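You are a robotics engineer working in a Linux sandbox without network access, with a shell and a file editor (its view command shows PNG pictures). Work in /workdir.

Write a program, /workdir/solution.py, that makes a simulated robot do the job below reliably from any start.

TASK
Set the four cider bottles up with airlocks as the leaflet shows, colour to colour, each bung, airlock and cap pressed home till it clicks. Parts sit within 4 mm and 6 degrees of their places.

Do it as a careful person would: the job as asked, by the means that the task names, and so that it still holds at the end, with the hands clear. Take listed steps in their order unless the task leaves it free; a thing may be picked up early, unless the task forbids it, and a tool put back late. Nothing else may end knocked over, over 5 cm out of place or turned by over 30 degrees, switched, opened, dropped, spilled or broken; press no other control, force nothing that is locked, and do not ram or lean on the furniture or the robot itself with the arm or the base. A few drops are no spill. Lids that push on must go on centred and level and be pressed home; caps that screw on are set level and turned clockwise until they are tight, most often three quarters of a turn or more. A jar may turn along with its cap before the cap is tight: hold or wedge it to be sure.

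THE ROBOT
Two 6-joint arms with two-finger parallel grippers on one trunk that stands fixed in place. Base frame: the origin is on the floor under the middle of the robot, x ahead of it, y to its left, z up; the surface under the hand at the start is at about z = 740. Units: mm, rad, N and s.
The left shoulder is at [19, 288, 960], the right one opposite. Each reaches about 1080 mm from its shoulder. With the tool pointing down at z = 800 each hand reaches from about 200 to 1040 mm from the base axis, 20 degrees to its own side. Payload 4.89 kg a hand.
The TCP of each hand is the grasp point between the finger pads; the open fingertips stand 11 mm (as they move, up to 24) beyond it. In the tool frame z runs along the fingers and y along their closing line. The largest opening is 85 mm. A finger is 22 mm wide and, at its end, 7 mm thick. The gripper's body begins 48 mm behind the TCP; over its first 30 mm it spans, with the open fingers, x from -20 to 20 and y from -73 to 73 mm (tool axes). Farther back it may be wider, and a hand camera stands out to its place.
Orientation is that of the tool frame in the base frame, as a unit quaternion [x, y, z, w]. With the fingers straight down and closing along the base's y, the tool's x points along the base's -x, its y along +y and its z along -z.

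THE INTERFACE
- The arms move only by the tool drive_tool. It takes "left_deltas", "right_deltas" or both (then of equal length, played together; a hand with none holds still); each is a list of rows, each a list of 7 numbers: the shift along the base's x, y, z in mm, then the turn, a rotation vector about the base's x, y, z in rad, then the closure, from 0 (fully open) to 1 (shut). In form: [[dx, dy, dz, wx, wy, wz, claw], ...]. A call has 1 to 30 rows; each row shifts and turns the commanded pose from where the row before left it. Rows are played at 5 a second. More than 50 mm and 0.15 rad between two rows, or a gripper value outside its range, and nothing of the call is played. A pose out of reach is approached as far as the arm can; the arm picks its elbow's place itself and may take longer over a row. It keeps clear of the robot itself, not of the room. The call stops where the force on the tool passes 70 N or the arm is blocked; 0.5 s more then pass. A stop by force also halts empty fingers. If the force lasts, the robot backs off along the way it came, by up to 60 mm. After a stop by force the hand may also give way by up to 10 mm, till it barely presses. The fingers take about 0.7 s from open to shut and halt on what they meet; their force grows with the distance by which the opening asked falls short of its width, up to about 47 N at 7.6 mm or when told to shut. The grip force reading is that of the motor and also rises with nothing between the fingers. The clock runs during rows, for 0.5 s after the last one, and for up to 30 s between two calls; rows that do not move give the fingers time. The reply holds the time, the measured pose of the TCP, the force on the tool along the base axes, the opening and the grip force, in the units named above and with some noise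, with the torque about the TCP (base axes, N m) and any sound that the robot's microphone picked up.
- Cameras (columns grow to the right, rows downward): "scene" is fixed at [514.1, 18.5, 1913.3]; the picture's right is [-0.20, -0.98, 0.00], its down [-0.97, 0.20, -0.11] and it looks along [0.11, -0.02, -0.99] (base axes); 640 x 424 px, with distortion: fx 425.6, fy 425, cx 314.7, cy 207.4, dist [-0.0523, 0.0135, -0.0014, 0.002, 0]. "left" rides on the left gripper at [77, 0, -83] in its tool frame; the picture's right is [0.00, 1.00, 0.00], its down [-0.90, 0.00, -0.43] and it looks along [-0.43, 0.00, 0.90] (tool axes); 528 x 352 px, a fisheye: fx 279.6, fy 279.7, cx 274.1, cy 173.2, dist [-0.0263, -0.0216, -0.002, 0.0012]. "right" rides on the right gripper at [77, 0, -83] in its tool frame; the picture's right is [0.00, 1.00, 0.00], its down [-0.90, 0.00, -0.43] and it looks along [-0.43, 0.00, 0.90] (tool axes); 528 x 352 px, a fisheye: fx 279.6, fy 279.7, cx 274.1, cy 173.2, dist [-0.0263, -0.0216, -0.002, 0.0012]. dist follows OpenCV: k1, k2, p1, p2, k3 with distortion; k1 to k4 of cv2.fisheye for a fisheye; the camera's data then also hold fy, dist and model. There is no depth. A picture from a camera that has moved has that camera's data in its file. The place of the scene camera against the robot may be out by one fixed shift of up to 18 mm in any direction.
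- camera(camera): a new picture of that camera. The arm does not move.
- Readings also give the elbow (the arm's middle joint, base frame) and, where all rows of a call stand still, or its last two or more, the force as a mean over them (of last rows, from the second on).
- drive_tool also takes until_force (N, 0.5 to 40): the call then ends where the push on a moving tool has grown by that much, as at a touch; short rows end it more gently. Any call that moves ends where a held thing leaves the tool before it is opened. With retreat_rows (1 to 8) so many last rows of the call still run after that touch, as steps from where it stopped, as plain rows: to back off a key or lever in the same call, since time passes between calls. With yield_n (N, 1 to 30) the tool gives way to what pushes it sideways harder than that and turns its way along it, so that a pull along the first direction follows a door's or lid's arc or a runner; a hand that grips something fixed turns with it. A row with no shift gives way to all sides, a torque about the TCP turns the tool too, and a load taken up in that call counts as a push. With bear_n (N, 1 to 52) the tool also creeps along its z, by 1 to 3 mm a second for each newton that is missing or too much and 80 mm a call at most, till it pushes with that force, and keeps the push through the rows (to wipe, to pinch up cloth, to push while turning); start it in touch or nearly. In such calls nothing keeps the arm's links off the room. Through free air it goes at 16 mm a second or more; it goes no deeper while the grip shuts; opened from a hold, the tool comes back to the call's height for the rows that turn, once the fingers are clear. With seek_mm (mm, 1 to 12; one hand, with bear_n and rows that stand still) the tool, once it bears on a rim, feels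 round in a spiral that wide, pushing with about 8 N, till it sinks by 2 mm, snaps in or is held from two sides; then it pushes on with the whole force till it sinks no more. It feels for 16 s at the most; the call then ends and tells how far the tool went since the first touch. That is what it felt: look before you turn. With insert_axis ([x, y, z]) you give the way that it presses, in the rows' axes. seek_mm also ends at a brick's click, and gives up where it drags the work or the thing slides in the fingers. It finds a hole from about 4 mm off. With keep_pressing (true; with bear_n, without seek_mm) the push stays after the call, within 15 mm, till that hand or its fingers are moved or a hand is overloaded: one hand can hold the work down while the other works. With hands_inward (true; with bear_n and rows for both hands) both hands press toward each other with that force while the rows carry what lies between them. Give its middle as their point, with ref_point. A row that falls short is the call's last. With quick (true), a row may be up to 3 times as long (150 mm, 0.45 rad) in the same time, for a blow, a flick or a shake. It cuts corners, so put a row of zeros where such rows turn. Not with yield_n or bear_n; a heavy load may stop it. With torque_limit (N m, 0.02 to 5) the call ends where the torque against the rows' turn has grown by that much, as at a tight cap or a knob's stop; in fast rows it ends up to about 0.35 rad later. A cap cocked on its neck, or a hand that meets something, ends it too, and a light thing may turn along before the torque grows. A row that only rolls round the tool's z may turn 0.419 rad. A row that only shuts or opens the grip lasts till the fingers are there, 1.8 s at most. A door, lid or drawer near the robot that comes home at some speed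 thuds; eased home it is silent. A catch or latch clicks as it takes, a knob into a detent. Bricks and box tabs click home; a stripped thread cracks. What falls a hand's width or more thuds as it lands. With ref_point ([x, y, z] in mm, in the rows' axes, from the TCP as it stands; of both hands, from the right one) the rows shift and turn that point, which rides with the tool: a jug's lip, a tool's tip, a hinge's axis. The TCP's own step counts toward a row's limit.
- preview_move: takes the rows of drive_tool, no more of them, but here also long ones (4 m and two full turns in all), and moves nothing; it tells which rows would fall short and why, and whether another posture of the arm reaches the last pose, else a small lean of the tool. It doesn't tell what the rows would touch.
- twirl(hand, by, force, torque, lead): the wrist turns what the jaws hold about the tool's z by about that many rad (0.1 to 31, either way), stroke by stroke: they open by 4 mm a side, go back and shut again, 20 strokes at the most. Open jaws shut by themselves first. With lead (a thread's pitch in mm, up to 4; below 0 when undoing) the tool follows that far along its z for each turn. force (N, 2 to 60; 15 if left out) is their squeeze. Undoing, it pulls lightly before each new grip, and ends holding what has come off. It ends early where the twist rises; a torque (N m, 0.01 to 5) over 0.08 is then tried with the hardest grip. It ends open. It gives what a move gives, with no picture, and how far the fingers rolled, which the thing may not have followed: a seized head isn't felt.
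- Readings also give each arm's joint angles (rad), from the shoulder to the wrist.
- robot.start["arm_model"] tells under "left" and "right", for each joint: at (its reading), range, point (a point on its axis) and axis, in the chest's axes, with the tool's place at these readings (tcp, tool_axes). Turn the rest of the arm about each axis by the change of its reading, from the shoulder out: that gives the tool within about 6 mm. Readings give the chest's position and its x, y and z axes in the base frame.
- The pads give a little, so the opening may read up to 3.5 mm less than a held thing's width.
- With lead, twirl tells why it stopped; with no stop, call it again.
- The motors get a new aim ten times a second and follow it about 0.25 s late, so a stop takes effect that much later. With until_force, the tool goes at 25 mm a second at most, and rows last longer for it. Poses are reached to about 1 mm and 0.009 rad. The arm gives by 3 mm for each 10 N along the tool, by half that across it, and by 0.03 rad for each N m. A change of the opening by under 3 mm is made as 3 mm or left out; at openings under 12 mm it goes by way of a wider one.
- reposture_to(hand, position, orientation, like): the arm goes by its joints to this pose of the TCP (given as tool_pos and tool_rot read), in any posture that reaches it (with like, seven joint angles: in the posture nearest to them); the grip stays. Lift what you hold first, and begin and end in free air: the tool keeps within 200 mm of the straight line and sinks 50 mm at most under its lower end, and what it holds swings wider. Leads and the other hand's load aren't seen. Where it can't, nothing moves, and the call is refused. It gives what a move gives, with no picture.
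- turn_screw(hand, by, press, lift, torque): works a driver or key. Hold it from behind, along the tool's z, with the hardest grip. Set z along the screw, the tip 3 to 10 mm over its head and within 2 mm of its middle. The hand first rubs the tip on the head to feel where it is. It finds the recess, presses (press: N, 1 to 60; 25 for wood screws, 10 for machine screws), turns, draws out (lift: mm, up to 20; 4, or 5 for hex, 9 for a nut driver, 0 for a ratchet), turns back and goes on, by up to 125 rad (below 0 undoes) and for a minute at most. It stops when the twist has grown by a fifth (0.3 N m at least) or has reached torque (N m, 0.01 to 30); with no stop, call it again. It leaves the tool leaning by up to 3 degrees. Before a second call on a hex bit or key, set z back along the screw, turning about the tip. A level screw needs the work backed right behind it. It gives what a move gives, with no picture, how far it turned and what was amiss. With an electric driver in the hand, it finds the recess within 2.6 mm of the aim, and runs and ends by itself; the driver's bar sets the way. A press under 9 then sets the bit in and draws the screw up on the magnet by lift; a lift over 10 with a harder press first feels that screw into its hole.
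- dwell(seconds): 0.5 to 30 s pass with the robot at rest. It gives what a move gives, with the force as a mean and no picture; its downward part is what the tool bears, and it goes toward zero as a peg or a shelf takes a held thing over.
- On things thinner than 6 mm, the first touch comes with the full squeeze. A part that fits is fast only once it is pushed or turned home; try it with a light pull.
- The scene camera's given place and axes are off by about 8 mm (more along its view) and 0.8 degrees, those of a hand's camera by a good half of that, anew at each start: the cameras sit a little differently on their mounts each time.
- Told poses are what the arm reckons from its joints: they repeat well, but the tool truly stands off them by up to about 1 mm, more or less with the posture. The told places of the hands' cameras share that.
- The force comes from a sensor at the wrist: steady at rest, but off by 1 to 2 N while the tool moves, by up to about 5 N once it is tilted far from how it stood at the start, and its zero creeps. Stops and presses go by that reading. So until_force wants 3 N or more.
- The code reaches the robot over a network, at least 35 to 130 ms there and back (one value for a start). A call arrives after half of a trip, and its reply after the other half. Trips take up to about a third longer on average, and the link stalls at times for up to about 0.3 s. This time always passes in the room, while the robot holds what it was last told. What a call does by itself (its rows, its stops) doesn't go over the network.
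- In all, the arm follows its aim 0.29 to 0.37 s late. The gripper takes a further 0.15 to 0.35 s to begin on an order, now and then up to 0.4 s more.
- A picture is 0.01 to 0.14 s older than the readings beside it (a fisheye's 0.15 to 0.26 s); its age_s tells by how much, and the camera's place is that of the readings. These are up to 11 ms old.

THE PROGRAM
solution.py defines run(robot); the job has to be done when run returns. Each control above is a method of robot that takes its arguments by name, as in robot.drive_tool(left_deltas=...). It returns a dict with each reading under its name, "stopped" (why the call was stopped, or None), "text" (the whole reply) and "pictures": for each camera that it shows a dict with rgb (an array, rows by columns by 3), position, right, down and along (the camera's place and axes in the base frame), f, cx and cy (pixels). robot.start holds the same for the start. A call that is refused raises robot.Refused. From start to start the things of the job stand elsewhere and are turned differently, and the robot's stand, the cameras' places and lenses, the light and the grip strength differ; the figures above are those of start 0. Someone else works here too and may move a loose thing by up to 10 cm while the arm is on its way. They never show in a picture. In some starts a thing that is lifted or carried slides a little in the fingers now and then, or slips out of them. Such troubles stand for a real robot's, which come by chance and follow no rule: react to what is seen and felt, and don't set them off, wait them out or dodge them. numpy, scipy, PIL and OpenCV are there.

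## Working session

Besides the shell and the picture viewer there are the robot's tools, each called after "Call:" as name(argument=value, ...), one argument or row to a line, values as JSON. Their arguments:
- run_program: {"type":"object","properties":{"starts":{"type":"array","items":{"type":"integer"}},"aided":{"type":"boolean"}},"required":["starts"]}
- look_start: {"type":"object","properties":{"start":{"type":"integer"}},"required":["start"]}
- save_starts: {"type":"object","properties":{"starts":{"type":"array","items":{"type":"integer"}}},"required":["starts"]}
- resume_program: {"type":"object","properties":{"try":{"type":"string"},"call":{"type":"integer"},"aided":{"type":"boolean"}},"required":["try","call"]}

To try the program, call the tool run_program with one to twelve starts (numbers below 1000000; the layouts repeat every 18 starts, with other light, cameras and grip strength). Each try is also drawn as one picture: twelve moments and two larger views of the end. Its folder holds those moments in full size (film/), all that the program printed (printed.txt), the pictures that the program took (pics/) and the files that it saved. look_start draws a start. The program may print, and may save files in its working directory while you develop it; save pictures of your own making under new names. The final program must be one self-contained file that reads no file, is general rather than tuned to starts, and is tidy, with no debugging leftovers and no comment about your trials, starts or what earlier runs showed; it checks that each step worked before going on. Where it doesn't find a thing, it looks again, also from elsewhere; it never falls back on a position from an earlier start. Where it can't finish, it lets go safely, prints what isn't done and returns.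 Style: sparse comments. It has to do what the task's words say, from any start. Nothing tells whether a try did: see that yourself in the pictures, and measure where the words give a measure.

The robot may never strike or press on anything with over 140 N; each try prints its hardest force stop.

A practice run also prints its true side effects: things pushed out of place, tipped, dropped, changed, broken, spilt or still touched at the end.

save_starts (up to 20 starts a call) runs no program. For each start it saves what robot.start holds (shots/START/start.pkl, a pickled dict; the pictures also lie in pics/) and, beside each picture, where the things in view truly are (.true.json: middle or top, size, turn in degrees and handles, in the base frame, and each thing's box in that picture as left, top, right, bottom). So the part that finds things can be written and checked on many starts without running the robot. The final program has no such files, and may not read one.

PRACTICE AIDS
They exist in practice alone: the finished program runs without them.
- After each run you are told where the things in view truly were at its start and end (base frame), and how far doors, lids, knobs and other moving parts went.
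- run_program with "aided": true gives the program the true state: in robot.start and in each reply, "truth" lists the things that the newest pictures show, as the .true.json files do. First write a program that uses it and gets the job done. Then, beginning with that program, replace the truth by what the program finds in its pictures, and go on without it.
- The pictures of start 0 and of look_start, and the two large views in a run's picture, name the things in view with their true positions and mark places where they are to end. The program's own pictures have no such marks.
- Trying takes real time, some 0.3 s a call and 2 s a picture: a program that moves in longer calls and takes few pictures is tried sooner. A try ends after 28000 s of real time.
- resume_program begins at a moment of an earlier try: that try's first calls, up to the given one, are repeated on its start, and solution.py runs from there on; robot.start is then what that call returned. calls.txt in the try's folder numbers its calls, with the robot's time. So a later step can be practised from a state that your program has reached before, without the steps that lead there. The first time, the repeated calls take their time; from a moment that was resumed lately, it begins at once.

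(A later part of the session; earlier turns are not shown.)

```bash
cd /workdir && cat src/70_work.py; cat dev/build.py dev/debug_head.py dev/stat.py dev/f.sh dev/lg.sh dev/ed.py
```

```text
FLOAT_FALL = 11.5
TRIAL_OFFSETS = np.array([0] + [1.3] * 4 + [2.4] * 6)[:, None] * heading(2.4 * np.arange(11))
ATTEMPTS = 10


class Job(Bench):
    def opening(self, pose, width, *without):
        """The opening that leaves the most room both to the part and to its neighbours."""
        def room(opening):
            return min((opening - width) / 2, self.arm.gaps(approach(pose)[:3], opening, self.scene(*without))[0].min())

        return max(np.minimum(width + np.array([8, 12, 18, 26]), WIDE), key=room)

    def take(self, part, move):
        arm, views = move.arm, []
        pose = move.grip.pose(part, move.take_spin)
        self.travel(arm, pose.moved(30 * UP).backed(45))
        arm.grip(self.opening(pose, move.grip.width, part))
        arm.slide(pose.backed(55))
        for _ in range(1 if part.kind == "float" else 2):  # a float fades in the hand's shadow
            views.append(arm.look())
            self.sight(part, views)
            pose = move.grip.pose(part, move.take_spin)
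            if len(views) == 1:
                arm.slide(pose.backed(48))
            if norm(pose.p - arm.pose.p) > 1 and arm.touch(pose, 6):
                raise Trouble(f"the hand met something at the {part}")
        arm.grip(0)
        if not 0.6 * move.grip.width < arm.width < move.grip.width + 3:
            raise Trouble(f"the grip missed the {part}")
        closing = arm.pose.axes[:, 1]
        part.p = part.p - (part.p - arm.pose.p) @ closing * closing
        if not move.grip.roll:
            part.axis = unit(part.axis - part.axis @ closing * closing)
        arm.held, part.views = part, ()
        arm.slide(arm.aim.moved(30 * UP), 10)

    def let_go(self, *without):
        arm = self.arm
        part, arm.held = arm.held, None
        arm.slide(arm.pose, leeway=10)
        arm.grip(self.opening(arm.pose, max(arm.width, HOLDS[part.kind][0][3]), part, *without))
        arm.slide(arm.aim.backed(55), 12, 10)

    def check_hold(self, views):
        """Measures how the part sits in the fingers. If it does not show there, it may have sunk or swung."""
        arm, part = self.arm, self.arm.held
        pads = arm.pose.backed(PAD - tip_depth(arm.width)).p

        def attempt(sink, swing, spread):
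            trial, spin = replace(part), swing * arm.pose.axes[:, 1]
            trial.shift((turn(spin) - np.eye(3)) @ (part.p - pads) - sink * UP, spin)
            share, due = fit([trial], views, self.scene(part), spread, arm.pose.axes, pads, (9, 5, 3, 2))
            return share * (due > 15), trial

        share, found = attempt(0, 0, (1, 1, 0.3, 0.005, 0.02, 0.005))
        first = share  #D
        needed = 0.45
        if share < 0.4:
            slips = product((0, 5, 10), (0, 0.2, -0.2, 0.45, -0.45))
            share, found = max((attempt(*slip, (2, 1, 1, 0.005, 0.1, 0.005)) for slip in slips), key=lambda a: a[0])
            needed = 0.65
        log('hold', part, 'moved(tool)', (found.p - part.p) @ arm.pose.axes, 'axis', part.axis, found.axis, 'share %.2f' % (share * (share > needed)), 'first %.2f' % first, 'w', arm.width)  #D
        if share > needed:
            part.p, part.axis = found.p, found.axis

    def check_seat(self, colour, views):
        """Measures where the stack stands, which has some play in its pocket."""
        stack = [part for part in self.stacks[colour] if part.kind != "float"]
        if stack:
            trials = [replace(part) for part in stack]
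            share, due = fit(trials, views, self.scene(*stack), (2, 2, 0.01, 1e-4, 1e-4, 1e-4), reaches=(6, 3, 2))
            log('seat', stack[-1], trials[0].p, 'moved', trials[0].p - stack[0].p, 'share %.2f/%d' % (share, due))  #D
            if share > 0.3 and share * due > 12:
                move = trials[0].p - stack[0].p
                for part in self.stacks[colour]:
                    part.p = part.p + move

    def bringing(self, place, axis=UP):
        """The tool pose that brings the held part to this place."""
        arm = self.arm
        change = turn(np.cross(arm.held.axis, axis))
        return Pose(place + change @ (arm.pose.p - arm.held.p), change @ arm.pose.axes)

    def set_down(self, stop, grip, spin):
        arm, part = self.arm, self.arm.held
        self.travel(arm, grip.pose(stop, spin).moved(30 * UP))
        self.check_hold([arm.look()])
        arm.slide(self.bringing(stop.p + 28 * UP, stop.axis))
        if not arm.touch(arm.aim.moved(-45 * UP), 4, 2.5):
            raise Trouble(f"the {part} did not meet the table")
        part.p, part.axis = np.append(part.p[:2], stop.p[2]), stop.axis
        self.let_go()

    def press(self, zero, pushes):
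        """Pushes straight down, harder and harder, till the part clicks or the fingers slide."""
        arm = self.arm
        along, start = arm.pose.axes[:, 2], arm.pose.p[2]
        give = 0.15 * np.eye(3) + 0.15 * np.outer(along, along) + 0.22 * np.outer(UP, UP)
        for push in pushes:
            if arm.clicked or arm.pose.p[2] < start - 5:
                break
            arm.slide(arm.aim.moved(give @ (arm.force - zero - push * UP)), 3, 60)

    def lower(self, part, place):
        """Feels down toward the place. Returns whether the part went in, and not onto the rim."""
        arm, entry = self.arm, ENTRY[part.kind]
        bottom = FLOAT_FALL if part.kind == "float" else -7
        for force in (4, 7):
            touched = arm.touch(arm.aim.moved((place[2] + bottom - part.p[2]) * UP), force, 2)
            proud = part.p[2] - place[2]
            log('TOUCH', part, touched, 'rel', part.p - place)  #D
            if not touched or proud < 4:
                return True
        part.p = part.p - np.clip(proud - entry, 0, 12) * UP  # an early touch means that it hangs lower than thought
        return proud < 0.55 * entry

    def seat(self, part, colour, move):
        arm, entry = move.arm, ENTRY[part.kind]

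        def take_aim():
            views = [arm.look()]
            self.check_hold(views)
            self.check_seat(colour, views)
            return self.goal(part, colour).p

        self.travel(arm, move.grip.pose(move.target, move.leave_spin).moved(30 * UP).backed(45))
        place = take_aim()
        for offset in TRIAL_OFFSETS:
            arm.slide(self.bringing(place + (entry + 6) * UP), 12, 10)
            place, zero = take_aim(), arm.force
            arm.slide(self.bringing(place + offset + (entry + 2) * UP), leeway=10)
            if self.lower(part, place):
                if part.kind in CLICKING:
                    self.press(zero, (12, 22, 30))
                log('SEATED', part, 'rel', part.p - place, arm.clicked)  #D
                self.let_go(*self.stacks[colour])
                part.p, part.axis = place, UP
                return
            arm.slide(arm.pose.moved((place[2] + entry + 3 - part.p[2]) * UP), 8, 10)
        raise Misfit(f"the {part} would not go home")

    def push_home(self, part, colour):
        """Presses a part that stands on its seat home with the fingertips."""
        pushes = pushes_for(part.kind)
        cost = effort(part, self.arms, self.scene(part, *self.stacks[colour]), pushes)
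        cost += [[[push.cost + (arm is not self.arm)] for push in pushes] for arm in self.arms]
        which, push, spin = np.unravel_index(cost.argmin(), cost.shape)
        if not np.isfinite(cost.min()):
            raise Trouble(f"no hand reaches the top of the {part}")
        arm, pose = self.arms[which], pushes[push].pose(part, SPINS[spin])
        self.travel(arm, pose.moved(30 * UP).backed(20))
        self.sight(part, [arm.look()])
        arm.grip(pushes[push].width)
        arm.slide(pushes[push].pose(part, SPINS[spin]).moved(15 * UP))
        zero = arm.force
        if arm.touch(arm.aim.moved(-25 * UP), 4, 2):
            self.press(zero, (15, 28, 38, 46, 53, 57))
        with suppress(Trouble):  # the robot may take the push for a hold, and stop as it ends
            arm.slide(arm.pose.moved(30 * UP), 12)
        log('PUSHED', part, arm.clicked)  #D
        if not arm.clicked:
            raise Trouble(f"the {part} did not click")

    def plan(self, part, colour, doubts, coming=()):
        """The next transfer on the part's way home. With things to come in its way, it is one to a stopover."""
        goal, things = self.goal(part, colour), self.scene(part)
        goal.p[2] += FLOAT_FALL if part.kind == "float" else 0
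        taking = effort(part, self.arms, things) + [[[doubts.count((a, g))] for g in GRIPS[part.kind]] for a in self.arms]
        seating = effort(goal, self.arms, self.scene(part, *self.stacks[colour]))
        options = [] if coming else [transfer(part, taking, goal, seating, self.arms)]
        if coming or options[0].cost > RELAY_COST + 2 + taking.min() + seating.min():
            options += relays(part, taking, goal, seating, self.arms, things + list(coming), self.area)
        log_plan(part, cheapest(options))  #D
        return cheapest(options)

    def carry_out(self, part, colour, move):
        """Makes the transfer. If it fails with the part in hand, the part goes back to where it was."""
        origin = replace(part)
        try:
            self.take(part, move)
            if move.target.home:
                self.seat(part, colour, move)
            else:
                self.set_down(move.target, move.grip, move.leave_spin)
        except Trouble:
            if self.arm.held:
                self.set_down(origin, move.grip, move.take_spin)
            raise

    def withdraw(self):
        """Frees the hand after a mishap."""
        arm = self.arm
        with suppress(Trouble):
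            if arm.held:
                arm.touch(arm.aim.moved((TABLE - arm.held.p[2]) * UP), 4)
                self.let_go()
            else:
                arm.grip(min(arm.width + 12, WIDE) if arm.claw == 1 else arm.width)
                arm.slide(arm.aim.backed(45), 12, 20)

    def sits(self, part, colour):
        goal = self.goal(part, colour)
        return norm(part.p - goal.p) < 5 and part.axis[2] > 0.98

    def faces_front(self, part):
        return part.label is None or -part.label @ self.stand.axes[:, 1] > np.cos(np.radians(3))

    def advance(self, part, colour, doubts):
        """Brings the part a step nearer to its place. Returns whether there is more to try."""
        clicked = part.kind in CLICKING and any(arm.clicked for arm in self.arms)
        if clicked:
            part.p, part.axis, part.home = self.goal(part, colour).p, UP, True
            return False
        if part.p is None:
            self.search(part, colour)
        if part.kind == "bottle" and part.clarity < LEGIBLE:
            self.look_at_label(part)
        if not (self.sits(part, colour) and self.faces_front(part)):
            move = self.plan(part, colour, doubts)
            if not move:
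                return False
            doubts.append((move.arm, move.grip))
            self.carry_out(part, colour, move)
            doubts.pop()
            if not move.target.home or part.kind in CLICKING:
                return True
        if part.kind in CLICKING:
            self.push_home(part, colour)
            return True
        if part.kind == "bottle":
            self.look_at_label(part)
            part.clarity = max(part.clarity, LEGIBLE)
        else:
            self.sight(part, [self.arm.look()])
        part.home = self.sits(part, colour) and self.faces_front(part)
        return not part.home

    def mishap(self, part, trouble):
        print(f"{trouble}; looking again")
        log('TROUBLE', trouble)  #D
        self.withdraw()
        if isinstance(trouble, Misfit) and part.kind == "bottle":
            with suppress(Trouble):
                self.search_stand()
        self.forget(part)
        _D['mishaps'] = _D.get('mishaps', 0) + 1  #D
        if _D['mishaps'] > 9: raise trouble  #D

    def install(self, kind, colour):
        part = min((p for p in self.parts if p.kind == kind and p.colour in (colour, "white") and not p.home),
                   key=lambda p: np.inf if p.p is None else norm(p.p - self.goal(p, colour).p))
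        doubts = []
        for arm in self.arms:
            arm.clicked = False
        for _ in range(ATTEMPTS):
            try:
                if not self.advance(part, colour, doubts):
                    break
            except Trouble as trouble:
                self.mishap(part, trouble)
        if part.home:
            self.stacks[colour].append(part)
            if kind in ("bung", "airlock"):
                self.check_seat(colour, [self.arm.look()])

    def to_come(self, part):
        """The stacks as they will stand when it is this part's turn."""
        return [self.goal(Part(kind, colour), colour) for kind in KINDS[:KINDS.index(part.kind) + 1] for colour in COLOURS]

    def bring_forward(self, parts):
        """Moves parts out from where the bottles would shut them in. Returns those that are still there."""
        remaining = []
        for part in parts:
            colour = part.colour if part.colour in COLOURS else COLOURS[1]
            move = self.plan(part, colour, [], self.to_come(part))
            if not move:
                remaining.append(part)
                continue
            try:
                self.carry_out(part, colour, move)
            except Trouble as trouble:
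                self.mishap(part, trouble)
        return remaining

    def is_shut_in(self, part):
        fixtures = [thing for thing in self.scene() if isinstance(thing, Box)]
        now, later = (effort(part, self.arms, fixtures + more).min() for more in ([], self.to_come(part)))
        return later > min(now, 20) + 3

    def work(self):
        self.survey()
        shut_in = [part for part in self.parts if part.kind != "bottle" and part.p is not None and self.is_shut_in(part)]
        for kind, colour in product(KINDS, 2 * COLOURS):
            if len(self.stacks[colour]) == KINDS.index(kind):
                shut_in = self.bring_forward(shut_in) if kind == "bottle" else []
                self.install(kind, colour)

    def finish(self):
        if self.arm.held:
            self.withdraw()
        with suppress(Trouble):
            self.travel(self.arm, self.arm.rest)
        missing = [f"{colour} {kind}" for colour in COLOURS for kind in KINDS[len(self.stacks[colour]):]]
        print(f"Not done: {', '.join(missing)}." if missing else "All four bottles are set up.")


def run(robot):
    job = Job(robot)
    try:
        job.work()
    except Trouble as trouble:
        print(f"Giving up: {trouble}.")
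    finally:
        job.finish()
import sys, glob, re
mode = sys.argv[1]
files = sorted(glob.glob('/workdir/src/*.py'))
src = ''.join(open(f).read() for f in files)
if mode == 'final':
    src = ''.join(l for l in src.splitlines(True) if not l.rstrip().endswith('#D')).rstrip() + '\n'
else:
    src += '\n\n' + open('/workdir/dev/debug_head.py').read()
    for f in sys.argv[2:]: src += open(f).read()
open('/workdir/solution.py', 'w').write(src)
compile(src, 'solution.py', 'exec'); print(len(src.splitlines()), 'lines')
import pickle, time as _time
np.set_printoptions(suppress=True, precision=2, linewidth=200)
_D = {'log': None, 'n': 0, 'job': None, 't': 0, 'look': 0, 'truth': None, 't0': _time.time()}
def log(*a):
    if _D['log'] is None: _D['log'] = open('log.txt', 'w')
    print(*a, file=_D['log'], flush=True)
def trace(arm, reply, n, options):
    _D['n'] += 1; _D['t'] = reply['t']
    if reply.get('truth'): _D['truth'] = reply['truth']
    log('   .%d t%.0f %s n%d' % (_D['n'], reply['t'], arm.name[0], n), arm.pose.p.round(1), 'e', (arm.pose.p - arm.aim.p).round(1), '%.3f' % norm(turn_vector(arm.pose.axes @ arm.aim.axes.T)), 'F', arm.force.round(1), 'T', arm.torque, 'w', arm.width, options or '', (reply['stopped'] or '')[:110], reply.get('heard') or '')
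def snapshot(arm, view):
    _D['n'] += 1; view.n = _D['n']
    job = _D['job']
    with open('looks.pkl', 'ab') as f:
        pickle.dump(dict(n=_D['n'], arm=arm.name, p=arm.pose.p, axes=arm.pose.axes, width=arm.width, mount=arm.mount.copy(), state=job and dump_state(job)), f)
    log('   .%d look %s' % (_D['n'], arm.name))
def dump_state(job):
    d = lambda t: t and {k: (v.copy() if isinstance(v, np.ndarray) else v) for k, v in vars(t).items() if k != 'views'}
    return dict(parts=[d(p) for p in job.parts], stand=d(job.stand), rack=d(job.rack), leaflet=d(job.leaflet), pockets=job.pockets, area=job.area,
                mounts=[a.mount.copy() for a in job.arms], held=[a.held and job.parts.index(a.held) for a in job.arms], claw=[a.claw for a in job.arms])


def log_plan(part, move):
    if not move: return log('PLAN', part, part.p, 'NONE')
    g = move.grip
    log('PLAN', part, part.p.round(), move.arm.name, 'h%.0f w%.0f' % (g.height, g.width), np.degrees([g.pitch, move.take_spin, move.leave_spin]), move.target.p.round(), 'home' if move.target.home else 'stop', '%.1f' % move.cost)
import sys,re,glob
for d in sorted(glob.glob(f'/workdir/runs/{sys.argv[1]}_start*')):
    out=[];n=0;fmax=0
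    try: f=open(d+'/log.txt')
    except OSError: continue
    for l in f:
        w=l.split()
        if l.startswith('TOUCH'): n+=1
        if l.startswith('SEATED'):
            if n>1: out.append(f'{w[1][0]}{w[2][:3]}x{n}')
            n=0
        if l.startswith('PUSHED'): out.append(f'push:{w[1][0]}{w[2][:3]}:{w[3][0]}')
        if l.startswith('TROUBLE'): out.append('['+' '.join(w[2:])[:34]+']'); n=0
        if l.startswith('PLAN') and ' stop ' in l: out.append(f'{w[1][0]}{w[2][:3]}>')
        if l.startswith('hold'):
            m=[float(x) for x in re.search(r'moved\(tool\) \[(.*?)\]',l).group(1).split()]; sh=float(re.search(r'share ([0-9.]+)',l).group(1))
            if max(map(abs,m))>2.5 and sh>0.5: out.append(f'slid:{w[1][0]}{w[2][:3]}{[round(x) for x in m]}')
        m=re.search(r' F \[(.*?)\]',l)
        if m: fmax=max(fmax,sum(float(x)**2 for x in m.group(1).split())**.5)
    print(d.split('_')[-1],'F%.0f'%fmax,' '.join(out))
#!/bin/bash
sed -e "s/{'until_force': \([0-9.]*\)} stopped.*/U\1!/" -e "s/{'until_force': \([0-9.]*\)}/U\1/" -e 's/\[ */[/g' -e 's/ *\]/]/g' | tr -s ' ' | cut -c1-${1:-140}
#!/bin/bash
# lg.sh try 'from-regex' nlines
grep -m1 -A${3:-30} "$2" /workdir/runs/$1/log.txt | sed -e 's/Grip([^[]*//' -e "s/{'until_force': \([0-9.]*\)}/U\1/" -e 's/\[ */[/g' -e 's/ *\]/]/g' | tr -s ' ' | cut -c1-${4:-150}
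import glob
def sub(old, new, count=1):
    hits = [f for f in sorted(glob.glob('/workdir/src/*.py')) if old in open(f).read()]
    n = sum(open(f).read().count(old) for f in hits)
    assert n == count, (n, old[:70])
    for f in hits:
        s = open(f).read(); open(f, 'w').write(s.replace(old, new))
def between(start, end, new):
    hits = [f for f in sorted(glob.glob('/workdir/src/*.py')) if start in open(f).read()]
    assert len(hits) == 1, (hits, start)
    s = open(hits[0]).read(); assert s.count(start) == 1, start
    i = s.index(start); j = s.index(end, i + 1) if end else len(s)
    open(hits[0], 'w').write(s[:i] + new + s[j:])
```

```bash
cd /workdir && python dev/build.py dev && (python -m pyflakes solution.py 2>&1 | head) ; cat dev/t_plan.py; cd dev && timeout 500 python t_plan.py 1 2>&1 | tail -32 | cut -c1-150
```

```text
1567 lines
python3.13: No module named pyflakes
from replay import *
sol.log = lambda *a: None
def dry(j):
    out = []
    sol.log_plan = lambda part, m: out.append(f'{part.colour[0]}{part.kind[:3]}:' + ('NONE%s' % part.p.round() if not m else '%s%+.0f%s(%.1f)%s' % (m.arm.name[0], np.degrees(m.grip.pitch), 'E' if m.grip.roll else '', m.cost, '' if m.target.home else '>')))
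    for a in j.arms:
        a.pose = a.aim = a.rest
        def follow(way, leeway=4, a=a, **o):
            pose = way[-1]
            if a.held:
                ch = pose.axes @ a.pose.axes.T; a.held.shift(pose.p + ch @ (a.held.p - a.pose.p) - a.held.p, turn_vector(ch))
            a.pose = a.aim = pose
        a.follow = follow
        a.grip = lambda w, a=a: setattr(a, 'width', w)
        a.look = lambda: None
    def take(part, m):
        pose = m.grip.pose(part, m.take_spin); j.travel(m.arm, pose.moved(30 * UP).backed(45)); m.arm.slide(pose); m.arm.width = m.grip.width; m.arm.held = part; m.arm.slide(pose.moved(30 * UP))
    def seat(part, colour, m):
        pose = m.grip.pose(m.target, m.leave_spin); j.travel(m.arm, pose.moved(30 * UP).backed(45)); m.arm.slide(pose); j.let_go(); part.p = j.goal(part, colour).p; m.arm.clicked = True
    def set_down(stop, grip, spin):
        pose = grip.pose(stop, spin); j.travel(j.arm, pose.moved(30 * UP)); j.arm.slide(pose); j.let_go()
    def label(b):
        j.view_of(b.p, b.label)
        if b.p[0] < 900: b.clarity = 1
    j.take, j.seat, j.set_down, j.look_at_label = take, seat, set_down, label
    j.sight = lambda *a, **k: True
    j.mishap = lambda part, t: out.append('!' + str(t)[-12:])
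    j.survey = lambda: None
    t0 = time.time(); j.work()
    return '%.0fs %s ' % (time.time() - t0, [len(s) for s in j.stacks.values()]) + ' '.join(o for o in out if '+0(0.' not in o and '15(0.' not in o)
def from_world(s):
    leaf, st, rk, tags, parts = pickle.load(open(f'/workdir/tmp/world_{s}.pkl', 'rb'))
    r = R(); r.start = pickle.load(open(f'/workdir/shots/{s}/start.pkl', 'rb')); j = Job(r)
    j.leaflet, j.stand, j.rack, j.pockets = leaf, st, rk, tags
    j.parts = [Part(p.kind, p.colour, p.p, p.axis, p.label if p.label is None or np.ndim(p.label) else heading(p.label), 1.0) for p in parts]
    j.area = cv2.convexHull(np.float32([p.p[:2] for p in parts + [st, rk]]))
    return j
if __name__ == '__main__':
    for a in sys.argv[1:]:
        if '_' in a:
            j = surveyed(a); print('missing', [str(p) for p in j.parts if p.p is None], bool(j.leaflet), bool(j.rack))
        else: j = from_world(int(a))
        print(a, dry(j), flush=True)
Traceback (most recent call last):
  File "/workdir/dev/t_plan.py", line 43, in <module>
    print(a, dry(j), flush=True)
             ~~~^^^
  File "/workdir/dev/t_plan.py", line 29, in dry
    t0 = time.time(); j.work()
                      ~~~~~~^^
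  File "/workdir/tmp/sol.py", line 1521, in work
    self.install(kind, colour)
    ~~~~~~~~~~~~^^^^^^^^^^^^^^
  File "/workdir/tmp/sol.py", line 1489, in install
    self.check_seat(colour, [self.arm.look()])
    ~~~~~~~~~~~~~~~^^^^^^^^^^^^^^^^^^^^^^^^^^^
  File "/workdir/tmp/sol.py", line 1296, in check_seat
    share, due = fit(trials, views, self.scene(*stack), (2, 2, 0.01, 1e-4, 1e-4, 1e-4), reaches=(6, 3, 2))
                 ~~~^^^^^^^^^^^^^^^^^^^^^^^^^^^^^^^^^^^^^^^^^^^^^^^^^^^^^^^^^^^^^^^^^^^^^^^^^^^^^^^^^^^^^^
  File "/workdir/tmp/sol.py", line 503, in fit
    seen = [edges(thing, view, scene, reach) for thing in things for view in views]
            ~~~~~^^^^^^^^^^^^^^^^^^^^^^^^^^^
  File "/workdir/tmp/sol.py", line 463, in edges
    points, tangents = thing.lines(view.eye, 3 * norm(thing.p - view.eye) / view.focal[0])
                                   ^^^^^^^^
AttributeError: 'NoneType' object has no attribute 'eye'
```

```bash
cd /workdir/dev && sed -i 's/    j.sight = lambda \*a, \*\*k: True/    j.sight = j.check_seat = lambda *a, **k: True/' t_plan.py && timeout 500 python t_plan.py 1 2>&1 | tail -5 | cut -c1-900; cd .. && python dev/build.py dev
```

```text
1 72s [5, 5, 5, 5] rbot:l+45(6.7) gbot:l-45(8.5) ybot:l+15(1.2) rbun:l+45(2.8) gbun:l+30(1.4) rair:r-45(2.0) gair:r+45(1.4) yair:r+120(8.8)> yair:l+45(1.5) bair:r+60(3.2)
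1567 lines
```

Call:
run_program(
  starts=[36,43,44,45,46,47],
)

```text
start 36: the program ran to its end; ended at 1281 s after 834 calls; force stops 0; side effects: none; picture: runs/014_start36/film.png
truly, at the start (base frame, mm): bottle stand middle [805.0, 0.0, 758.0], turned -90.0 degrees; red label bottle middle [692.0, 251.0, 805.0], turned 142.0 degrees; white float middle [601.0, -17.0, 758.0], turned -101.0 degrees; green label bottle middle [707.0, 529.0, 805.0], turned -41.0 degrees; white float middle [567.0, 308.0, 758.0], turned 171.0 degrees; yellow label bottle middle [902.0, 245.0, 805.0], turned 31.0 degrees; white float middle [923.0, -78.0, 758.0], turned 22.0 degrees; blue label bottle middle [658.0, 51.0, 805.0], turned -92.0 degrees; white float middle [762.0, -342.0, 758.0], turned -23.0 degrees; red bung middle [757.0, 350.0, 753.0], turned -112.0 degrees; red airlock middle [706.0, -230.0, 757.0], turned 72.0 degrees; red dust cap middle [709.0, -31.0, 746.0], turned 98.0 degrees; green bung middle [669.0, 395.0, 753.0], turned 150.0 degrees; green airlock middle [612.0, -150.0, 757.0], turned 88.0 degrees; green dust cap middle [596.0, -388.0, 746.0], turned -29.0 degrees; yellow bung middle [709.0, 150.0, 753.0], turned 16.0 degrees
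truly, at the end (base frame, mm): bottle stand middle [806.0, 0.0, 758.0], turned -90.0 degrees; red label bottle middle [807.0, 126.0, 817.0], turned -90.0 degrees; white float middle [806.0, 42.0, 930.0], turned -92.0 degrees; green label bottle middle [807.0, 42.0, 817.0], turned -90.0 degrees; white float middle [806.0, -126.0, 930.0], turned 130.0 degrees; yellow label bottle middle [806.0, -43.0, 817.0], turned -90.0 degrees; white float middle [806.0, 126.0, 930.0], turned -29.0 degrees; blue label bottle middle [807.0, -126.0, 817.0], turned -90.0 degrees; white float middle [806.0, -43.0, 930.0], turned -4.0 degrees; red bung middle [807.0, 126.0, 881.0], turned -51.0 degrees; red airlock middle [807.0, 126.0, 911.0], turned -150.0 degrees; red dust cap middle [807.0, 126.0, 948.0], turned 88.0 degrees; green bung middle [807.0, 42.0, 881.0], turned -135.0 degrees; green airlock middle [807.0, 42.0, 911.0], turned -160.0 degrees; green dust cap middle [807.0, 42.0, 948.0], turned 1.0 degrees; yellow bung middle [806.0, -43.0, 881.0], turned 21.0 degrees
the red bung is no longer there; looking again
the red bung is no longer there; looking again
the green bung is no longer there; looking again
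the green bung is no longer there; looking again
All four bottles are set up.

start 43: the program ran to its end; ended at 1304 s after 781 calls; force stops 0; side effects: none; picture: runs/014_start43/film.png
truly, at the start (base frame, mm): bottle stand middle [856.0, 118.0, 758.0], turned -88.0 degrees; red label bottle middle [873.0, 479.0, 805.0], turned 178.0 degrees; white float middle [645.0, 258.0, 758.0], turned 104.0 degrees; green label bottle middle [900.0, 626.0, 805.0], turned -166.0 degrees; white float middle [771.0, 25.0, 758.0], turned -96.0 degrees; yellow label bottle middle [931.0, 360.0, 805.0], turned 66.0 degrees; white float middle [762.0, 83.0, 758.0], turned 80.0 degrees; blue label bottle middle [773.0, 373.0, 805.0], turned -46.0 degrees; white float middle [937.0, 138.0, 758.0], turned -95.0 degrees; red bung middle [661.0, 481.0, 753.0], turned -110.0 degrees; red airlock middle [745.0, -176.0, 757.0], turned 159.0 degrees; red dust cap middle [603.0, -84.0, 746.0], turned -30.0 degrees; green bung middle [767.0, 462.0, 753.0], turned -116.0 degrees; green airlock middle [938.0, -127.0, 757.0], turned -73.0 degrees; green dust cap middle [665.0, -338.0, 746.0], turned 179.0 degrees; yellow bung middle [732.0, 563.0, 753.0], turned -46.0 degrees
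truly, at the end (base frame, mm): bottle stand middle [857.0, 118.0, 758.0], turned -88.0 degrees; red label bottle middle [854.0, 244.0, 817.0], turned -88.0 degrees; white float middle [861.0, -7.0, 930.0], turned 82.0 degrees; green label bottle middle [857.0, 160.0, 817.0], turned -87.0 degrees; white float middle [858.0, 159.0, 930.0], turned -108.0 degrees; yellow label bottle middle [859.0, 77.0, 817.0], turned -86.0 degrees; white float middle [855.0, 244.0, 930.0], turned 101.0 degrees; blue label bottle middle [861.0, -7.0, 817.0], turned -88.0 degrees; white float middle [861.0, 77.0, 930.0], turned -109.0 degrees; red bung middle [854.0, 244.0, 881.0], turned -131.0 degrees; red airlock middle [854.0, 244.0, 911.0], turned -140.0 degrees; red dust cap middle [854.0, 244.0, 948.0], turned 1.0 degrees; green bung middle [857.0, 160.0, 881.0], turned -151.0 degrees; green airlock middle [857.0, 160.0, 911.0], turned 179.0 degrees; green dust cap middle [857.0, 160.0, 948.0], turned -140.0 degrees; yellow bung middle [859.0, 77.0, 881.0], turned -79.0 degrees
the green bottle is no longer there; looking again
the blue bottle is no longer there; looking again
All four bottles are set up.

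start 44: the program ran to its end; ended at 1213 s after 765 calls; force stops 0; side effects: none; picture: runs/014_start44/film.png
truly, at the start (base frame, mm): bottle stand middle [805.0, 0.0, 758.0], turned -90.0 degrees; red label bottle middle [663.0, 183.0, 805.0], turned 159.0 degrees; white float middle [642.0, -132.0, 758.0], turned -23.0 degrees; green label bottle middle [649.0, 491.0, 805.0], turned -90.0 degrees; white float middle [935.0, -7.0, 758.0], turned -104.0 degrees; yellow label bottle middle [806.0, 246.0, 805.0], turned 140.0 degrees; white float middle [580.0, -262.0, 758.0], turned 112.0 degrees; blue label bottle middle [646.0, 373.0, 805.0], turned -129.0 degrees; white float middle [667.0, 58.0, 758.0], turned 10.0 degrees; red bung middle [605.0, 33.0, 753.0], turned 131.0 degrees; red airlock middle [727.0, -444.0, 757.0], turned 124.0 degrees; red dust cap middle [965.0, -108.0, 746.0], turned -169.0 degrees; green bung middle [924.0, 123.0, 753.0], turned 5.0 degrees; green airlock middle [669.0, -337.0, 757.0], turned 73.0 degrees; green dust cap middle [639.0, -248.0, 746.0], turned -110.0 degrees; yellow bung middle [947.0, 330.0, 753.0], turned -102.0 degrees
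truly, at the end (base frame, mm): bottle stand middle [806.0, 0.0, 758.0], turned -90.0 degrees; red label bottle middle [806.0, 126.0, 817.0], turned -91.0 degrees; white float middle [807.0, -42.0, 930.0], turned -14.0 degrees; green label bottle middle [806.0, 41.0, 817.0], turned -90.0 degrees; white float middle [807.0, 40.0, 930.0], turned -81.0 degrees; yellow label bottle middle [806.0, -42.0, 817.0], turned -90.0 degrees; white float middle [806.0, -125.0, 930.0], turned 121.0 degrees; blue label bottle middle [806.0, -125.0, 817.0], turned -88.0 degrees; white float middle [806.0, 126.0, 930.0], turned 24.0 degrees; red bung middle [806.0, 126.0, 881.0], turned 137.0 degrees; red airlock middle [806.0, 126.0, 911.0], turned -150.0 degrees; red dust cap middle [806.0, 126.0, 948.0], turned 161.0 degrees; green bung middle [806.0, 41.0, 881.0], turned 35.0 degrees; green airlock middle [806.0, 41.0, 911.0], turned -162.0 degrees; green dust cap middle [806.0, 41.0, 948.0], turned -91.0 degrees; yellow bung middle [806.0, -42.0, 881.0], turned -126.0 degrees
the red bung is no longer there; looking again
the green airlock is no longer there; looking again
All four bottles are set up.

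start 45: the program ran to its end; ended at 1268 s after 780 calls; force stops 0; side effects: none; picture: runs/014_start45/film.png
truly, at the start (base frame, mm): bottle stand middle [787.0, 97.0, 758.0], turned -85.0 degrees; red label bottle middle [918.0, 471.0, 805.0], turned -89.0 degrees; white float middle [686.0, -11.0, 758.0], turned -166.0 degrees; green label bottle middle [610.0, 504.0, 805.0], turned 75.0 degrees; white float middle [741.0, 342.0, 758.0], turned -60.0 degrees; yellow label bottle middle [926.0, 372.0, 805.0], turned 175.0 degrees; white float middle [892.0, 49.0, 758.0], turned 152.0 degrees; blue label bottle middle [909.0, 265.0, 805.0], turned 79.0 degrees; white float middle [681.0, 138.0, 758.0], turned 32.0 degrees; red bung middle [632.0, 277.0, 753.0], turned 29.0 degrees; red airlock middle [676.0, -156.0, 757.0], turned 18.0 degrees; red dust cap middle [585.0, -272.0, 746.0], turned 177.0 degrees; green bung middle [673.0, 51.0, 753.0], turned -151.0 degrees; green airlock middle [593.0, -148.0, 757.0], turned -80.0 degrees; green dust cap middle [1009.0, -246.0, 746.0], turned -40.0 degrees; yellow bung middle [648.0, 343.0, 753.0], turned 97.0 degrees
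truly, at the end (base frame, mm): bottle stand middle [787.0, 97.0, 758.0], turned -85.0 degrees; red label bottle middle [776.0, 222.0, 817.0], turned -85.0 degrees; white float middle [799.0, -29.0, 930.0], turned -170.0 degrees; green label bottle middle [783.0, 139.0, 817.0], turned -85.0 degrees; white float middle [776.0, 222.0, 930.0], turned -34.0 degrees; yellow label bottle middle [791.0, 54.0, 817.0], turned -85.0 degrees; white float middle [790.0, 55.0, 930.0], turned -122.0 degrees; blue label bottle middle [799.0, -29.0, 817.0], turned -85.0 degrees; white float middle [783.0, 138.0, 930.0], turned 30.0 degrees; red bung middle [776.0, 222.0, 881.0], turned -21.0 degrees; red airlock middle [776.0, 222.0, 911.0], turned 170.0 degrees; red dust cap middle [776.0, 222.0, 948.0], turned -153.0 degrees; green bung middle [783.0, 139.0, 881.0], turned -118.0 degrees; green airlock middle [783.0, 139.0, 911.0], turned -150.0 degrees; green dust cap middle [783.0, 139.0, 948.0], turned -23.0 degrees; yellow bung middle [791.0, 54.0, 881.0], turned 67.0 degrees
the red bung is no longer there; looking again
the green bung is no longer there; looking again
the blue bung is no longer there; looking again
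All four bottles are set up.

start 46: the program ran to its end; ended at 1121 s after 730 calls; force stops 0; side effects: none; picture: runs/014_start46/film.png
truly, at the start (base frame, mm): bottle stand middle [855.0, -50.0, 758.0], turned -90.0 degrees; red label bottle middle [914.0, 432.0, 805.0], turned -73.0 degrees; white float middle [700.0, 271.0, 758.0], turned 69.0 degrees; green label bottle middle [769.0, 312.0, 805.0], turned 164.0 degrees; white float middle [631.0, -236.0, 758.0], turned 35.0 degrees; yellow label bottle middle [933.0, 184.0, 805.0], turned 141.0 degrees; white float middle [672.0, -377.0, 758.0], turned 63.0 degrees; blue label bottle middle [831.0, 200.0, 805.0], turned -90.0 degrees; white float middle [615.0, -12.0, 758.0], turned -119.0 degrees; red bung middle [705.0, 193.0, 753.0], turned 106.0 degrees; red airlock middle [800.0, -526.0, 757.0], turned 76.0 degrees; red dust cap middle [706.0, -124.0, 746.0], turned 138.0 degrees; green bung middle [925.0, 309.0, 753.0], turned 168.0 degrees; green airlock middle [728.0, -225.0, 757.0], turned -42.0 degrees; green dust cap middle [900.0, -565.0, 746.0], turned 10.0 degrees; yellow bung middle [669.0, 332.0, 753.0], turned -80.0 degrees
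truly, at the end (base frame, mm): bottle stand middle [856.0, -50.0, 758.0], turned -90.0 degrees; red label bottle middle [855.0, 76.0, 817.0], turned -90.0 degrees; white float middle [855.0, 76.0, 930.0], turned 59.0 degrees; green label bottle middle [856.0, -8.0, 817.0], turned -90.0 degrees; white float middle [856.0, -92.0, 930.0], turned 44.0 degrees; yellow label bottle middle [856.0, -92.0, 817.0], turned -93.0 degrees; white float middle [855.0, -176.0, 930.0], turned 88.0 degrees; blue label bottle middle [855.0, -176.0, 817.0], turned -89.0 degrees; white float middle [857.0, -8.0, 930.0], turned -127.0 degrees; red bung middle [855.0, 76.0, 881.0], turned 98.0 degrees; red airlock middle [855.0, 76.0, 911.0], turned -160.0 degrees; red dust cap middle [855.0, 76.0, 948.0], turned 158.0 degrees; green bung middle [856.0, -8.0, 881.0], turned 149.0 degrees; green airlock middle [856.0, -8.0, 911.0], turned -160.0 degrees; green dust cap middle [856.0, -8.0, 948.0], turned 90.0 degrees; yellow bung middle [856.0, -92.0, 881.0], turned -106.0 degrees
the green bottle is no longer there; looking again
All four bottles are set up.

start 47: the program ran to its end; ended at 1213 s after 703 calls; force stops 0; side effects: none; picture: runs/014_start47/film.png
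truly, at the start (base frame, mm): bottle stand middle [749.0, -19.0, 758.0], turned -94.0 degrees; red label bottle middle [931.0, 452.0, 805.0], turned 58.0 degrees; white float middle [605.0, -148.0, 758.0], turned 69.0 degrees; green label bottle middle [676.0, 314.0, 805.0], turned 3.0 degrees; white float middle [564.0, -64.0, 758.0], turned -62.0 degrees; yellow label bottle middle [890.0, 290.0, 805.0], turned 6.0 degrees; white float middle [505.0, 26.0, 758.0], turned 74.0 degrees; blue label bottle middle [651.0, 211.0, 805.0], turned 178.0 degrees; white float middle [504.0, -254.0, 758.0], turned -33.0 degrees; red bung middle [588.0, 287.0, 753.0], turned 88.0 degrees; red airlock middle [564.0, -404.0, 757.0], turned 99.0 degrees; red dust cap middle [684.0, -239.0, 746.0], turned 144.0 degrees; green bung middle [561.0, 151.0, 753.0], turned -1.0 degrees; green airlock middle [650.0, -337.0, 757.0], turned -5.0 degrees; green dust cap middle [894.0, -92.0, 746.0], turned -171.0 degrees; yellow bung middle [551.0, 388.0, 753.0], turned 5.0 degrees
truly, at the end (base frame, mm): bottle stand middle [749.0, -19.0, 758.0], turned -94.0 degrees; red label bottle middle [758.0, 107.0, 817.0], turned -95.0 degrees; white float middle [753.0, 23.0, 930.0], turned 88.0 degrees; green label bottle middle [753.0, 23.0, 817.0], turned -93.0 degrees; white float middle [758.0, 107.0, 930.0], turned -44.0 degrees; yellow label bottle middle [746.0, -61.0, 817.0], turned -96.0 degrees; white float middle [745.0, -61.0, 930.0], turned 63.0 degrees; blue label bottle middle [741.0, -145.0, 817.0], turned -94.0 degrees; white float middle [741.0, -145.0, 930.0], turned -32.0 degrees; red bung middle [758.0, 107.0, 881.0], turned 77.0 degrees; red airlock middle [758.0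, 107.0, 911.0], turned -150.0 degrees; red dust cap middle [758.0, 107.0, 948.0], turned 133.0 degrees; green bung middle [753.0, 23.0, 881.0], turned -14.0 degrees; green airlock middle [753.0, 23.0, 911.0], turned -160.0 degrees; green dust cap middle [753.0, 23.0, 948.0], turned 99.0 degrees; yellow bung middle [746.0, -61.0, 881.0], turned -32.0 degrees
All four bottles are set up.
```

```bash
cd /workdir && cp -r src tmp/src_r14 && python dev/stat.py 014; for s in 36 44 45; do grep -B1 -A9 "TROUBLE" runs/014_start$s/log.txt | grep -v "^   \." | dev/f.sh 170; done
```

```text
start36 F44 [red bung is no longer there] [red bung is no longer there] push:rbun:T [green bung is no longer there] [green bung is no longer there] push:gbun:T push:bbun:T push:bair:T
start43 F45 wflo> [green bottle is no longer there] [blue bottle is no longer there] push:rbun:T push:gbun:T push:ybun:T gair> push:gair:T
start44 F43 ybotx2 [red bung is no longer there] push:gbun:T push:bbun:T push:rair:T [green airlock is no longer there] push:yair:T
start45 F43 [red bung is no longer there] [green bung is no longer there] push:ybun:T [blue bung is no longer there] push:gair:T
start46 F36 [green bottle is no longer there] push:rbun:T push:bbun:T push:bair:T
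start47 F44 push:gbun:T push:rair:T yairx2 bair>
sight red bung [757.12 350.28 753.] moved [0.19 -0.07 0.] [-0. -0. 1.] share 0.27/132 overlap 0.92/4878
TROUBLE the red bung is no longer there
search red bung [756.93 350.35 753.]
--
sight red bung [757.44 350.28 753.] moved [-0.01 0.08 0.] [-0. 0. 1.] share 0.31/140 overlap 0.93/4847
TROUBLE the red bung is no longer there
search red bung [757.46 350.2 753.]
--
sight green bung [669. 395.34 753.] moved [-0.12 -0.12 0.] [-0. -0. 1.] share 0.29/126 overlap 0.93/4903
TROUBLE the green bung is no longer there
search green bung [669.12 395.46 753.]
--
sight green bung [669.18 395.57 753.] moved [0.29 0.21 0.] [-0. 0. 1.] share 0.33/139 overlap 0.94/4829
TROUBLE the green bung is no longer there
search green bung [668.88 395.36 753.]
sight red bung [605.56 33.05 753.] moved [0.2 0.15 0.] [-0. 0. 1.] share 0.31/127 overlap 0.94/4669
TROUBLE the red bung is no longer there
search red bung [605.36 32.9 753.]
--
sight green airlock [669.4 -337.24 757.] moved [0. 0. 0.] [-0.28 -0.96 0.] share 0.00/142 overlap 0.00/1600
TROUBLE the green airlock is no longer there
search green airlock [669.4 -337.24 757.]
sight red bung [631.2 277.63 753.] moved [0.26 0.23 0.] [-0. -0. 1.] share 0.35/121 overlap 0.93/4393
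TROUBLE the red bung is no longer there
search red bung [630.94 277.4 753.]
--
sight green bung [672.58 51.81 753.] moved [0.01 0.1 0.] [-0. 0. 1.] share 0.31/121 overlap 0.92/4424
TROUBLE the green bung is no longer there
search green bung [672.56 51.71 753.]
--
sight blue bung [736.82 586.39 753.] moved [0.1 0.16 0.] [-0. 0. 1.] share 0.31/131 overlap 0.93/4378
TROUBLE the blue bung is no longer there
search blue bung [736.72 586.23 753.]
```

View /workdir/runs/014_start36/film.png

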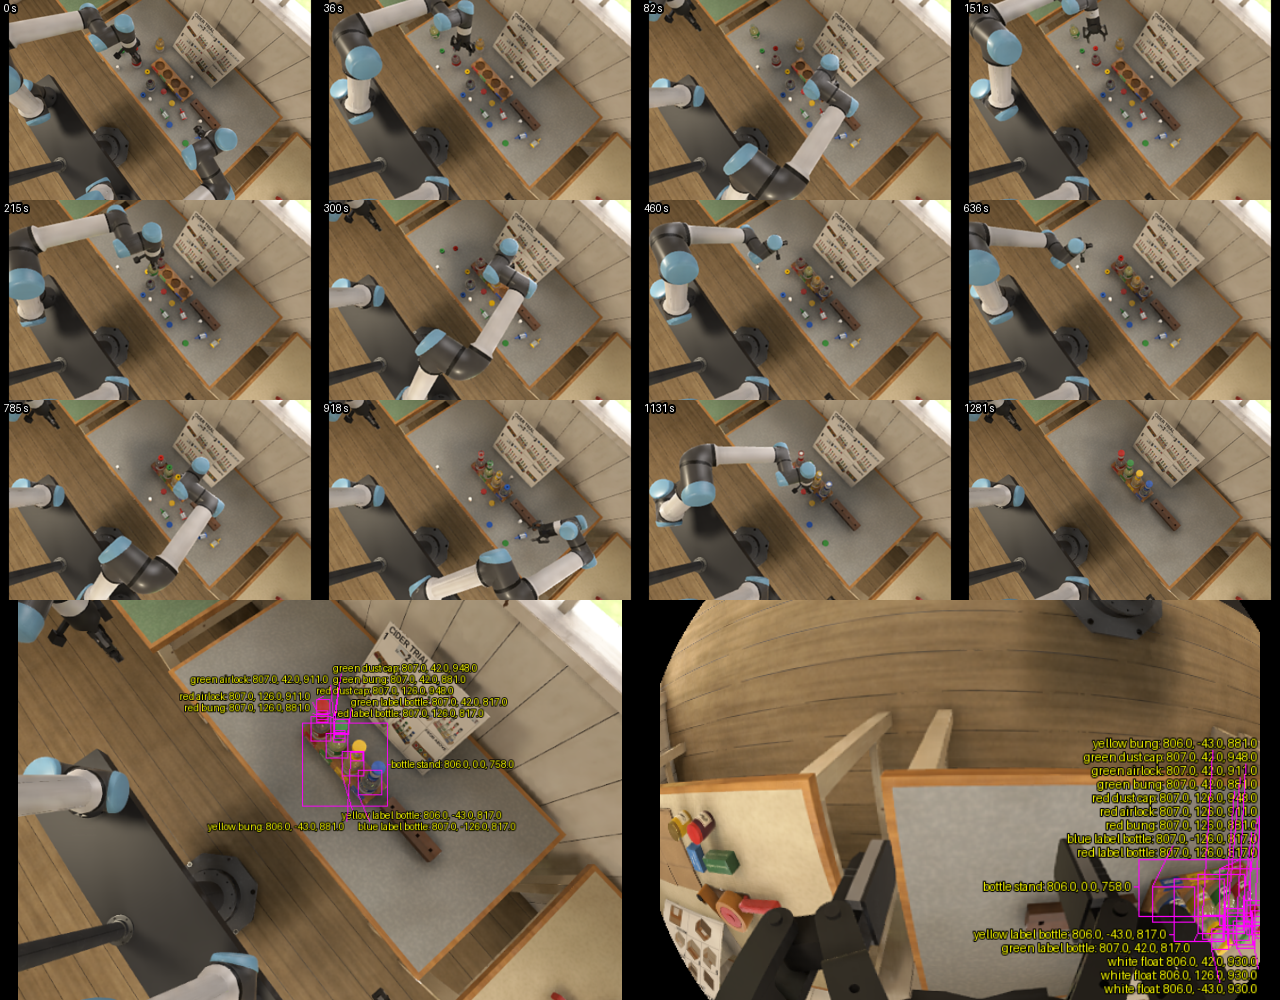

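```bash
cd /workdir && grep -h "^sight.*bung" runs/014_start*/log.txt | awk '{for(i=1;i<=NF;i++) if($i=="share") printf "%s ", $(i+1)}'; echo; echo; grep -h "^sight.*bung" runs/012_start*/log.txt | awk '{for(i=1;i<=NF;i++) if($i=="share") printf "%s ", $(i+1)}'; echo; grep -B7 -m1 "TROUBLE" runs/014_start36/log.txt | dev/f.sh 140; diff <(grep -A2 '"bung": \[(5' tmp/src_r12/10_shapes.py) <(grep -A2 '"bung": \[(5' src/10_shapes.py); cat dev/replay.py
```

```text
0.52/93 0.27/132 0.78/100 0.31/140 0.75/92 0.41/123 0.47/74 0.40/95 0.29/126 0.62/98 0.33/139 0.60/92 0.36/123 0.47/89 0.85/89 0.63/121 0.84/89 0.65/121 0.63/82 0.82/85 0.79/112 0.72/80 0.79/85 0.79/112 0.65/65 0.81/86 0.82/123 0.65/80 0.82/87 0.81/122 0.74/93 0.31/127 0.82/96 0.36/132 0.74/96 0.49/133 0.51/74 0.81/96 0.50/133 0.83/92 0.82/130 0.54/71 0.83/89 0.35/121 0.81/93 0.50/131 0.67/89 0.31/121 0.62/93 0.38/131 0.87/89 0.60/121 0.42/86 0.77/92 0.31/131 0.74/89 0.36/121 0.82/93 0.60/128 0.73/86 0.74/93 0.48/132 0.85/91 0.65/128 0.82/92 0.81/124 0.75/84 0.80/96 0.76/131 0.82/97 0.67/130 0.68/90 0.68/97 0.71/131 0.82/101 0.76/139 

0.73/96 0.49/91 0.79/92 0.78/94 0.73/135 0.82/94 0.82/104 0.81/91 0.81/124 0.82/89 0.82/89 0.82/122 0.80/89 0.81/89 0.81/123 0.78/86 0.78/88 0.88/89 0.83/123 0.83/89 0.88/89 0.81/120 0.79/89 0.81/89 0.81/123 0.80/86 0.80/84 0.81/85 0.82/114 0.81/85 0.88/85 0.83/114 0.85/85 0.79/85 0.77/119 0.86/86 0.88/97 0.90/96 0.00/135 0.31/97 0.83/92 0.80/131 0.70/92 0.83/98 0.82/88 0.74/119 0.84/83 0.83/89 0.82/91 0.81/125 0.77/93 0.82/100 0.84/91 0.85/125 0.82/89 0.82/89 0.80/121 0.75/85 0.78/87 0.81/89 0.81/121 0.75/89 0.87/89 0.81/123 0.83/88 0.92/89 0.83/120 0.66/88 0.39/84 0.86/95 0.83/128 0.77/90 0.80/96 0.81/86 0.81/116 0.79/86 0.83/86 0.75/114 0.73/83 0.78/86 0.88/86 0.82/88 0.79/121 0.67/83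 0.76/89 0.82/88 0.80/121 0.75/83 0.80/86 
 .277 t428 l n2 [756.5 350.7 832.9] e [-0.6 0.4 -0.3] 0.006 F [-0.1 -0.3 0.5] T [0.03 -0.04 -0.01] w 60.5 
 .278 look left
sight red bung [756.93 350.35 753.] moved [-0.16 0.1 0.] [-0. -0. 1.] share 0.52/93 overlap 0.91/2608
 .279 t429 l n2 [756.8 350.7 826.8] e [-0.1 0.3 0.6] 0.006 F [-0.2 -0.3 0.9] T [0.02 -0.06 -0.01] w 60.5 
 .280 t432 l n14 [756.6 350.6 777.4] e [-0.3 0.2 -0.8] 0.004 F [-0.7 -0.7 0.9] T [0.07 -0.12 0.] w 60.5 U6 
 .281 look left
sight red bung [757.12 350.28 753.] moved [0.19 -0.07 0.] [-0. -0. 1.] share 0.27/132 overlap 0.92/4878
TROUBLE the red bung is no longer there
1,2c1,2
<     "bung": [(5, -13, ANY), (10.2, -12.99, PAINT), (12.3, 1, PAINT), (17.5, 1.01, PAINT), (17.5, 12.99, PAINT),
<              (5.3, 13, PAINT), (5, -13, ANY)],
---
>     "bung": [(5, -13, ANY), (10.2, -12.99, PAINT), (12.3, 0.2, PAINT), (17.5, 0.21, PAINT), (17.5, 12, PAINT),
>              (16.4, 12.99, PAINT), (5.3, 13, PAINT), (5, -13, ANY)],
from common import *
sol.log = lambda *a: print(*a)
sol.trace = sol.snapshot = lambda *a: None
sol._D = {}
def looks(run):
    out = []
    with open(f'/workdir/runs/{run}/looks.pkl', 'rb') as f:
        while True:
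            try: out.append(pickle.load(f))
            except EOFError: break
    pics = [g for g in sorted(glob.glob(f'/workdir/runs/{run}/pics/*.png'), key=lambda g: int(os.path.basename(g).split('_')[0])) if not os.path.basename(g).startswith('000')]
    assert len(pics) >= len(out), (len(pics), len(out))
    for l, g in zip(out, pics): l['file'] = g; assert l['arm'] in g
    return {l['n']: l for l in out}
def view(l, mount=None):
    d = json.load(open(l['file'][:-4] + '.json')); d['rgb'] = cv2.imread(l['file'])[:, :, ::-1].copy()
    pose = Pose(l['p'], l['axes'])
    v = View(d, l['mount'] if mount is None else mount, [pose.place(c) for c in finger_outlines(l['width'])]); v.n = l['n']; v.pose = pose
    return v
class R:
    class Refused(Exception): pass
def job_at(l, s):
    r = R(); r.start = pickle.load(open(f'/workdir/shots/{s % 18}/start.pkl', 'rb'))
    j = Job(r); st = l['state']
    fields = Part.__dataclass_fields__
    j.parts = [Part(**{k: v for k, v in p.items() if k in fields}) for p in st['parts']]
    for k in ('stand', 'rack', 'leaflet'): setattr(j, k, st[k] and Box(**st[k]))
    j.pockets, j.area = st['pockets'], st['area']
    for a, m in zip(j.arms, st['mounts']): a.mount[:] = m
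    if j.pockets:
        for p in j.parts:
            if p.home: j.stacks[min(COLOURS, key=lambda c: norm((j.stand.p + j.pockets[c] * j.stand.axes[:, 0] - p.p)[:2]))].append(p)
    return j
def draw(v, things, scale=2):
    im = cv2.resize(v.rgb[:, :, ::-1], None, fx=scale, fy=scale, interpolation=cv2.INTER_CUBIC)
    for t in things:
        for q in v.project(t.lines(v.eye, 3)[0]): cv2.circle(im, tuple(((q + 0.5) * scale).astype(int).tolist()), 1, (255, 0, 255), -1)
    cv2.putText(im, str(getattr(v, 'n', '')), (5, 15), 0, 0.5, (0, 255, 255), 1)
    return im
if __name__ == '__main__':
    run = sys.argv[1]; L = looks(run); sc = float(sys.argv[2]); ims = []
    for n in map(int, sys.argv[3:]):
        l = L[abs(n)]; j = job_at(l, int(run.split('start')[1]))
        ims.append(draw(view(l), [t for t in j.scene() if t is not j.leaflet] if n < 0 else [], sc))
    cv2.imwrite('/workdir/tmp/a.png', grid(ims, 2 if sc >= 1 else 3))
def surveyed(run):
    L = list(looks(run).values())[:20]; j = job_at(L[0], int(run.split('start')[1]))
    vs = [view(l, j.arms[l['arm'] == 'right'].mount) for l in L]
    j.leaflet = find_leaflet(np.vstack([calibrate(vs[:10]), calibrate(vs[10:])]))
    j.rack = find_block(vs, 'brown', RACK_SIZE); j.place_stand(vs); j.discover(vs, False)
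    j.area = cv2.convexHull(np.float32([t.p[:2] for t in j.scene(j.leaflet)])); j.vs = vs
    return j
```

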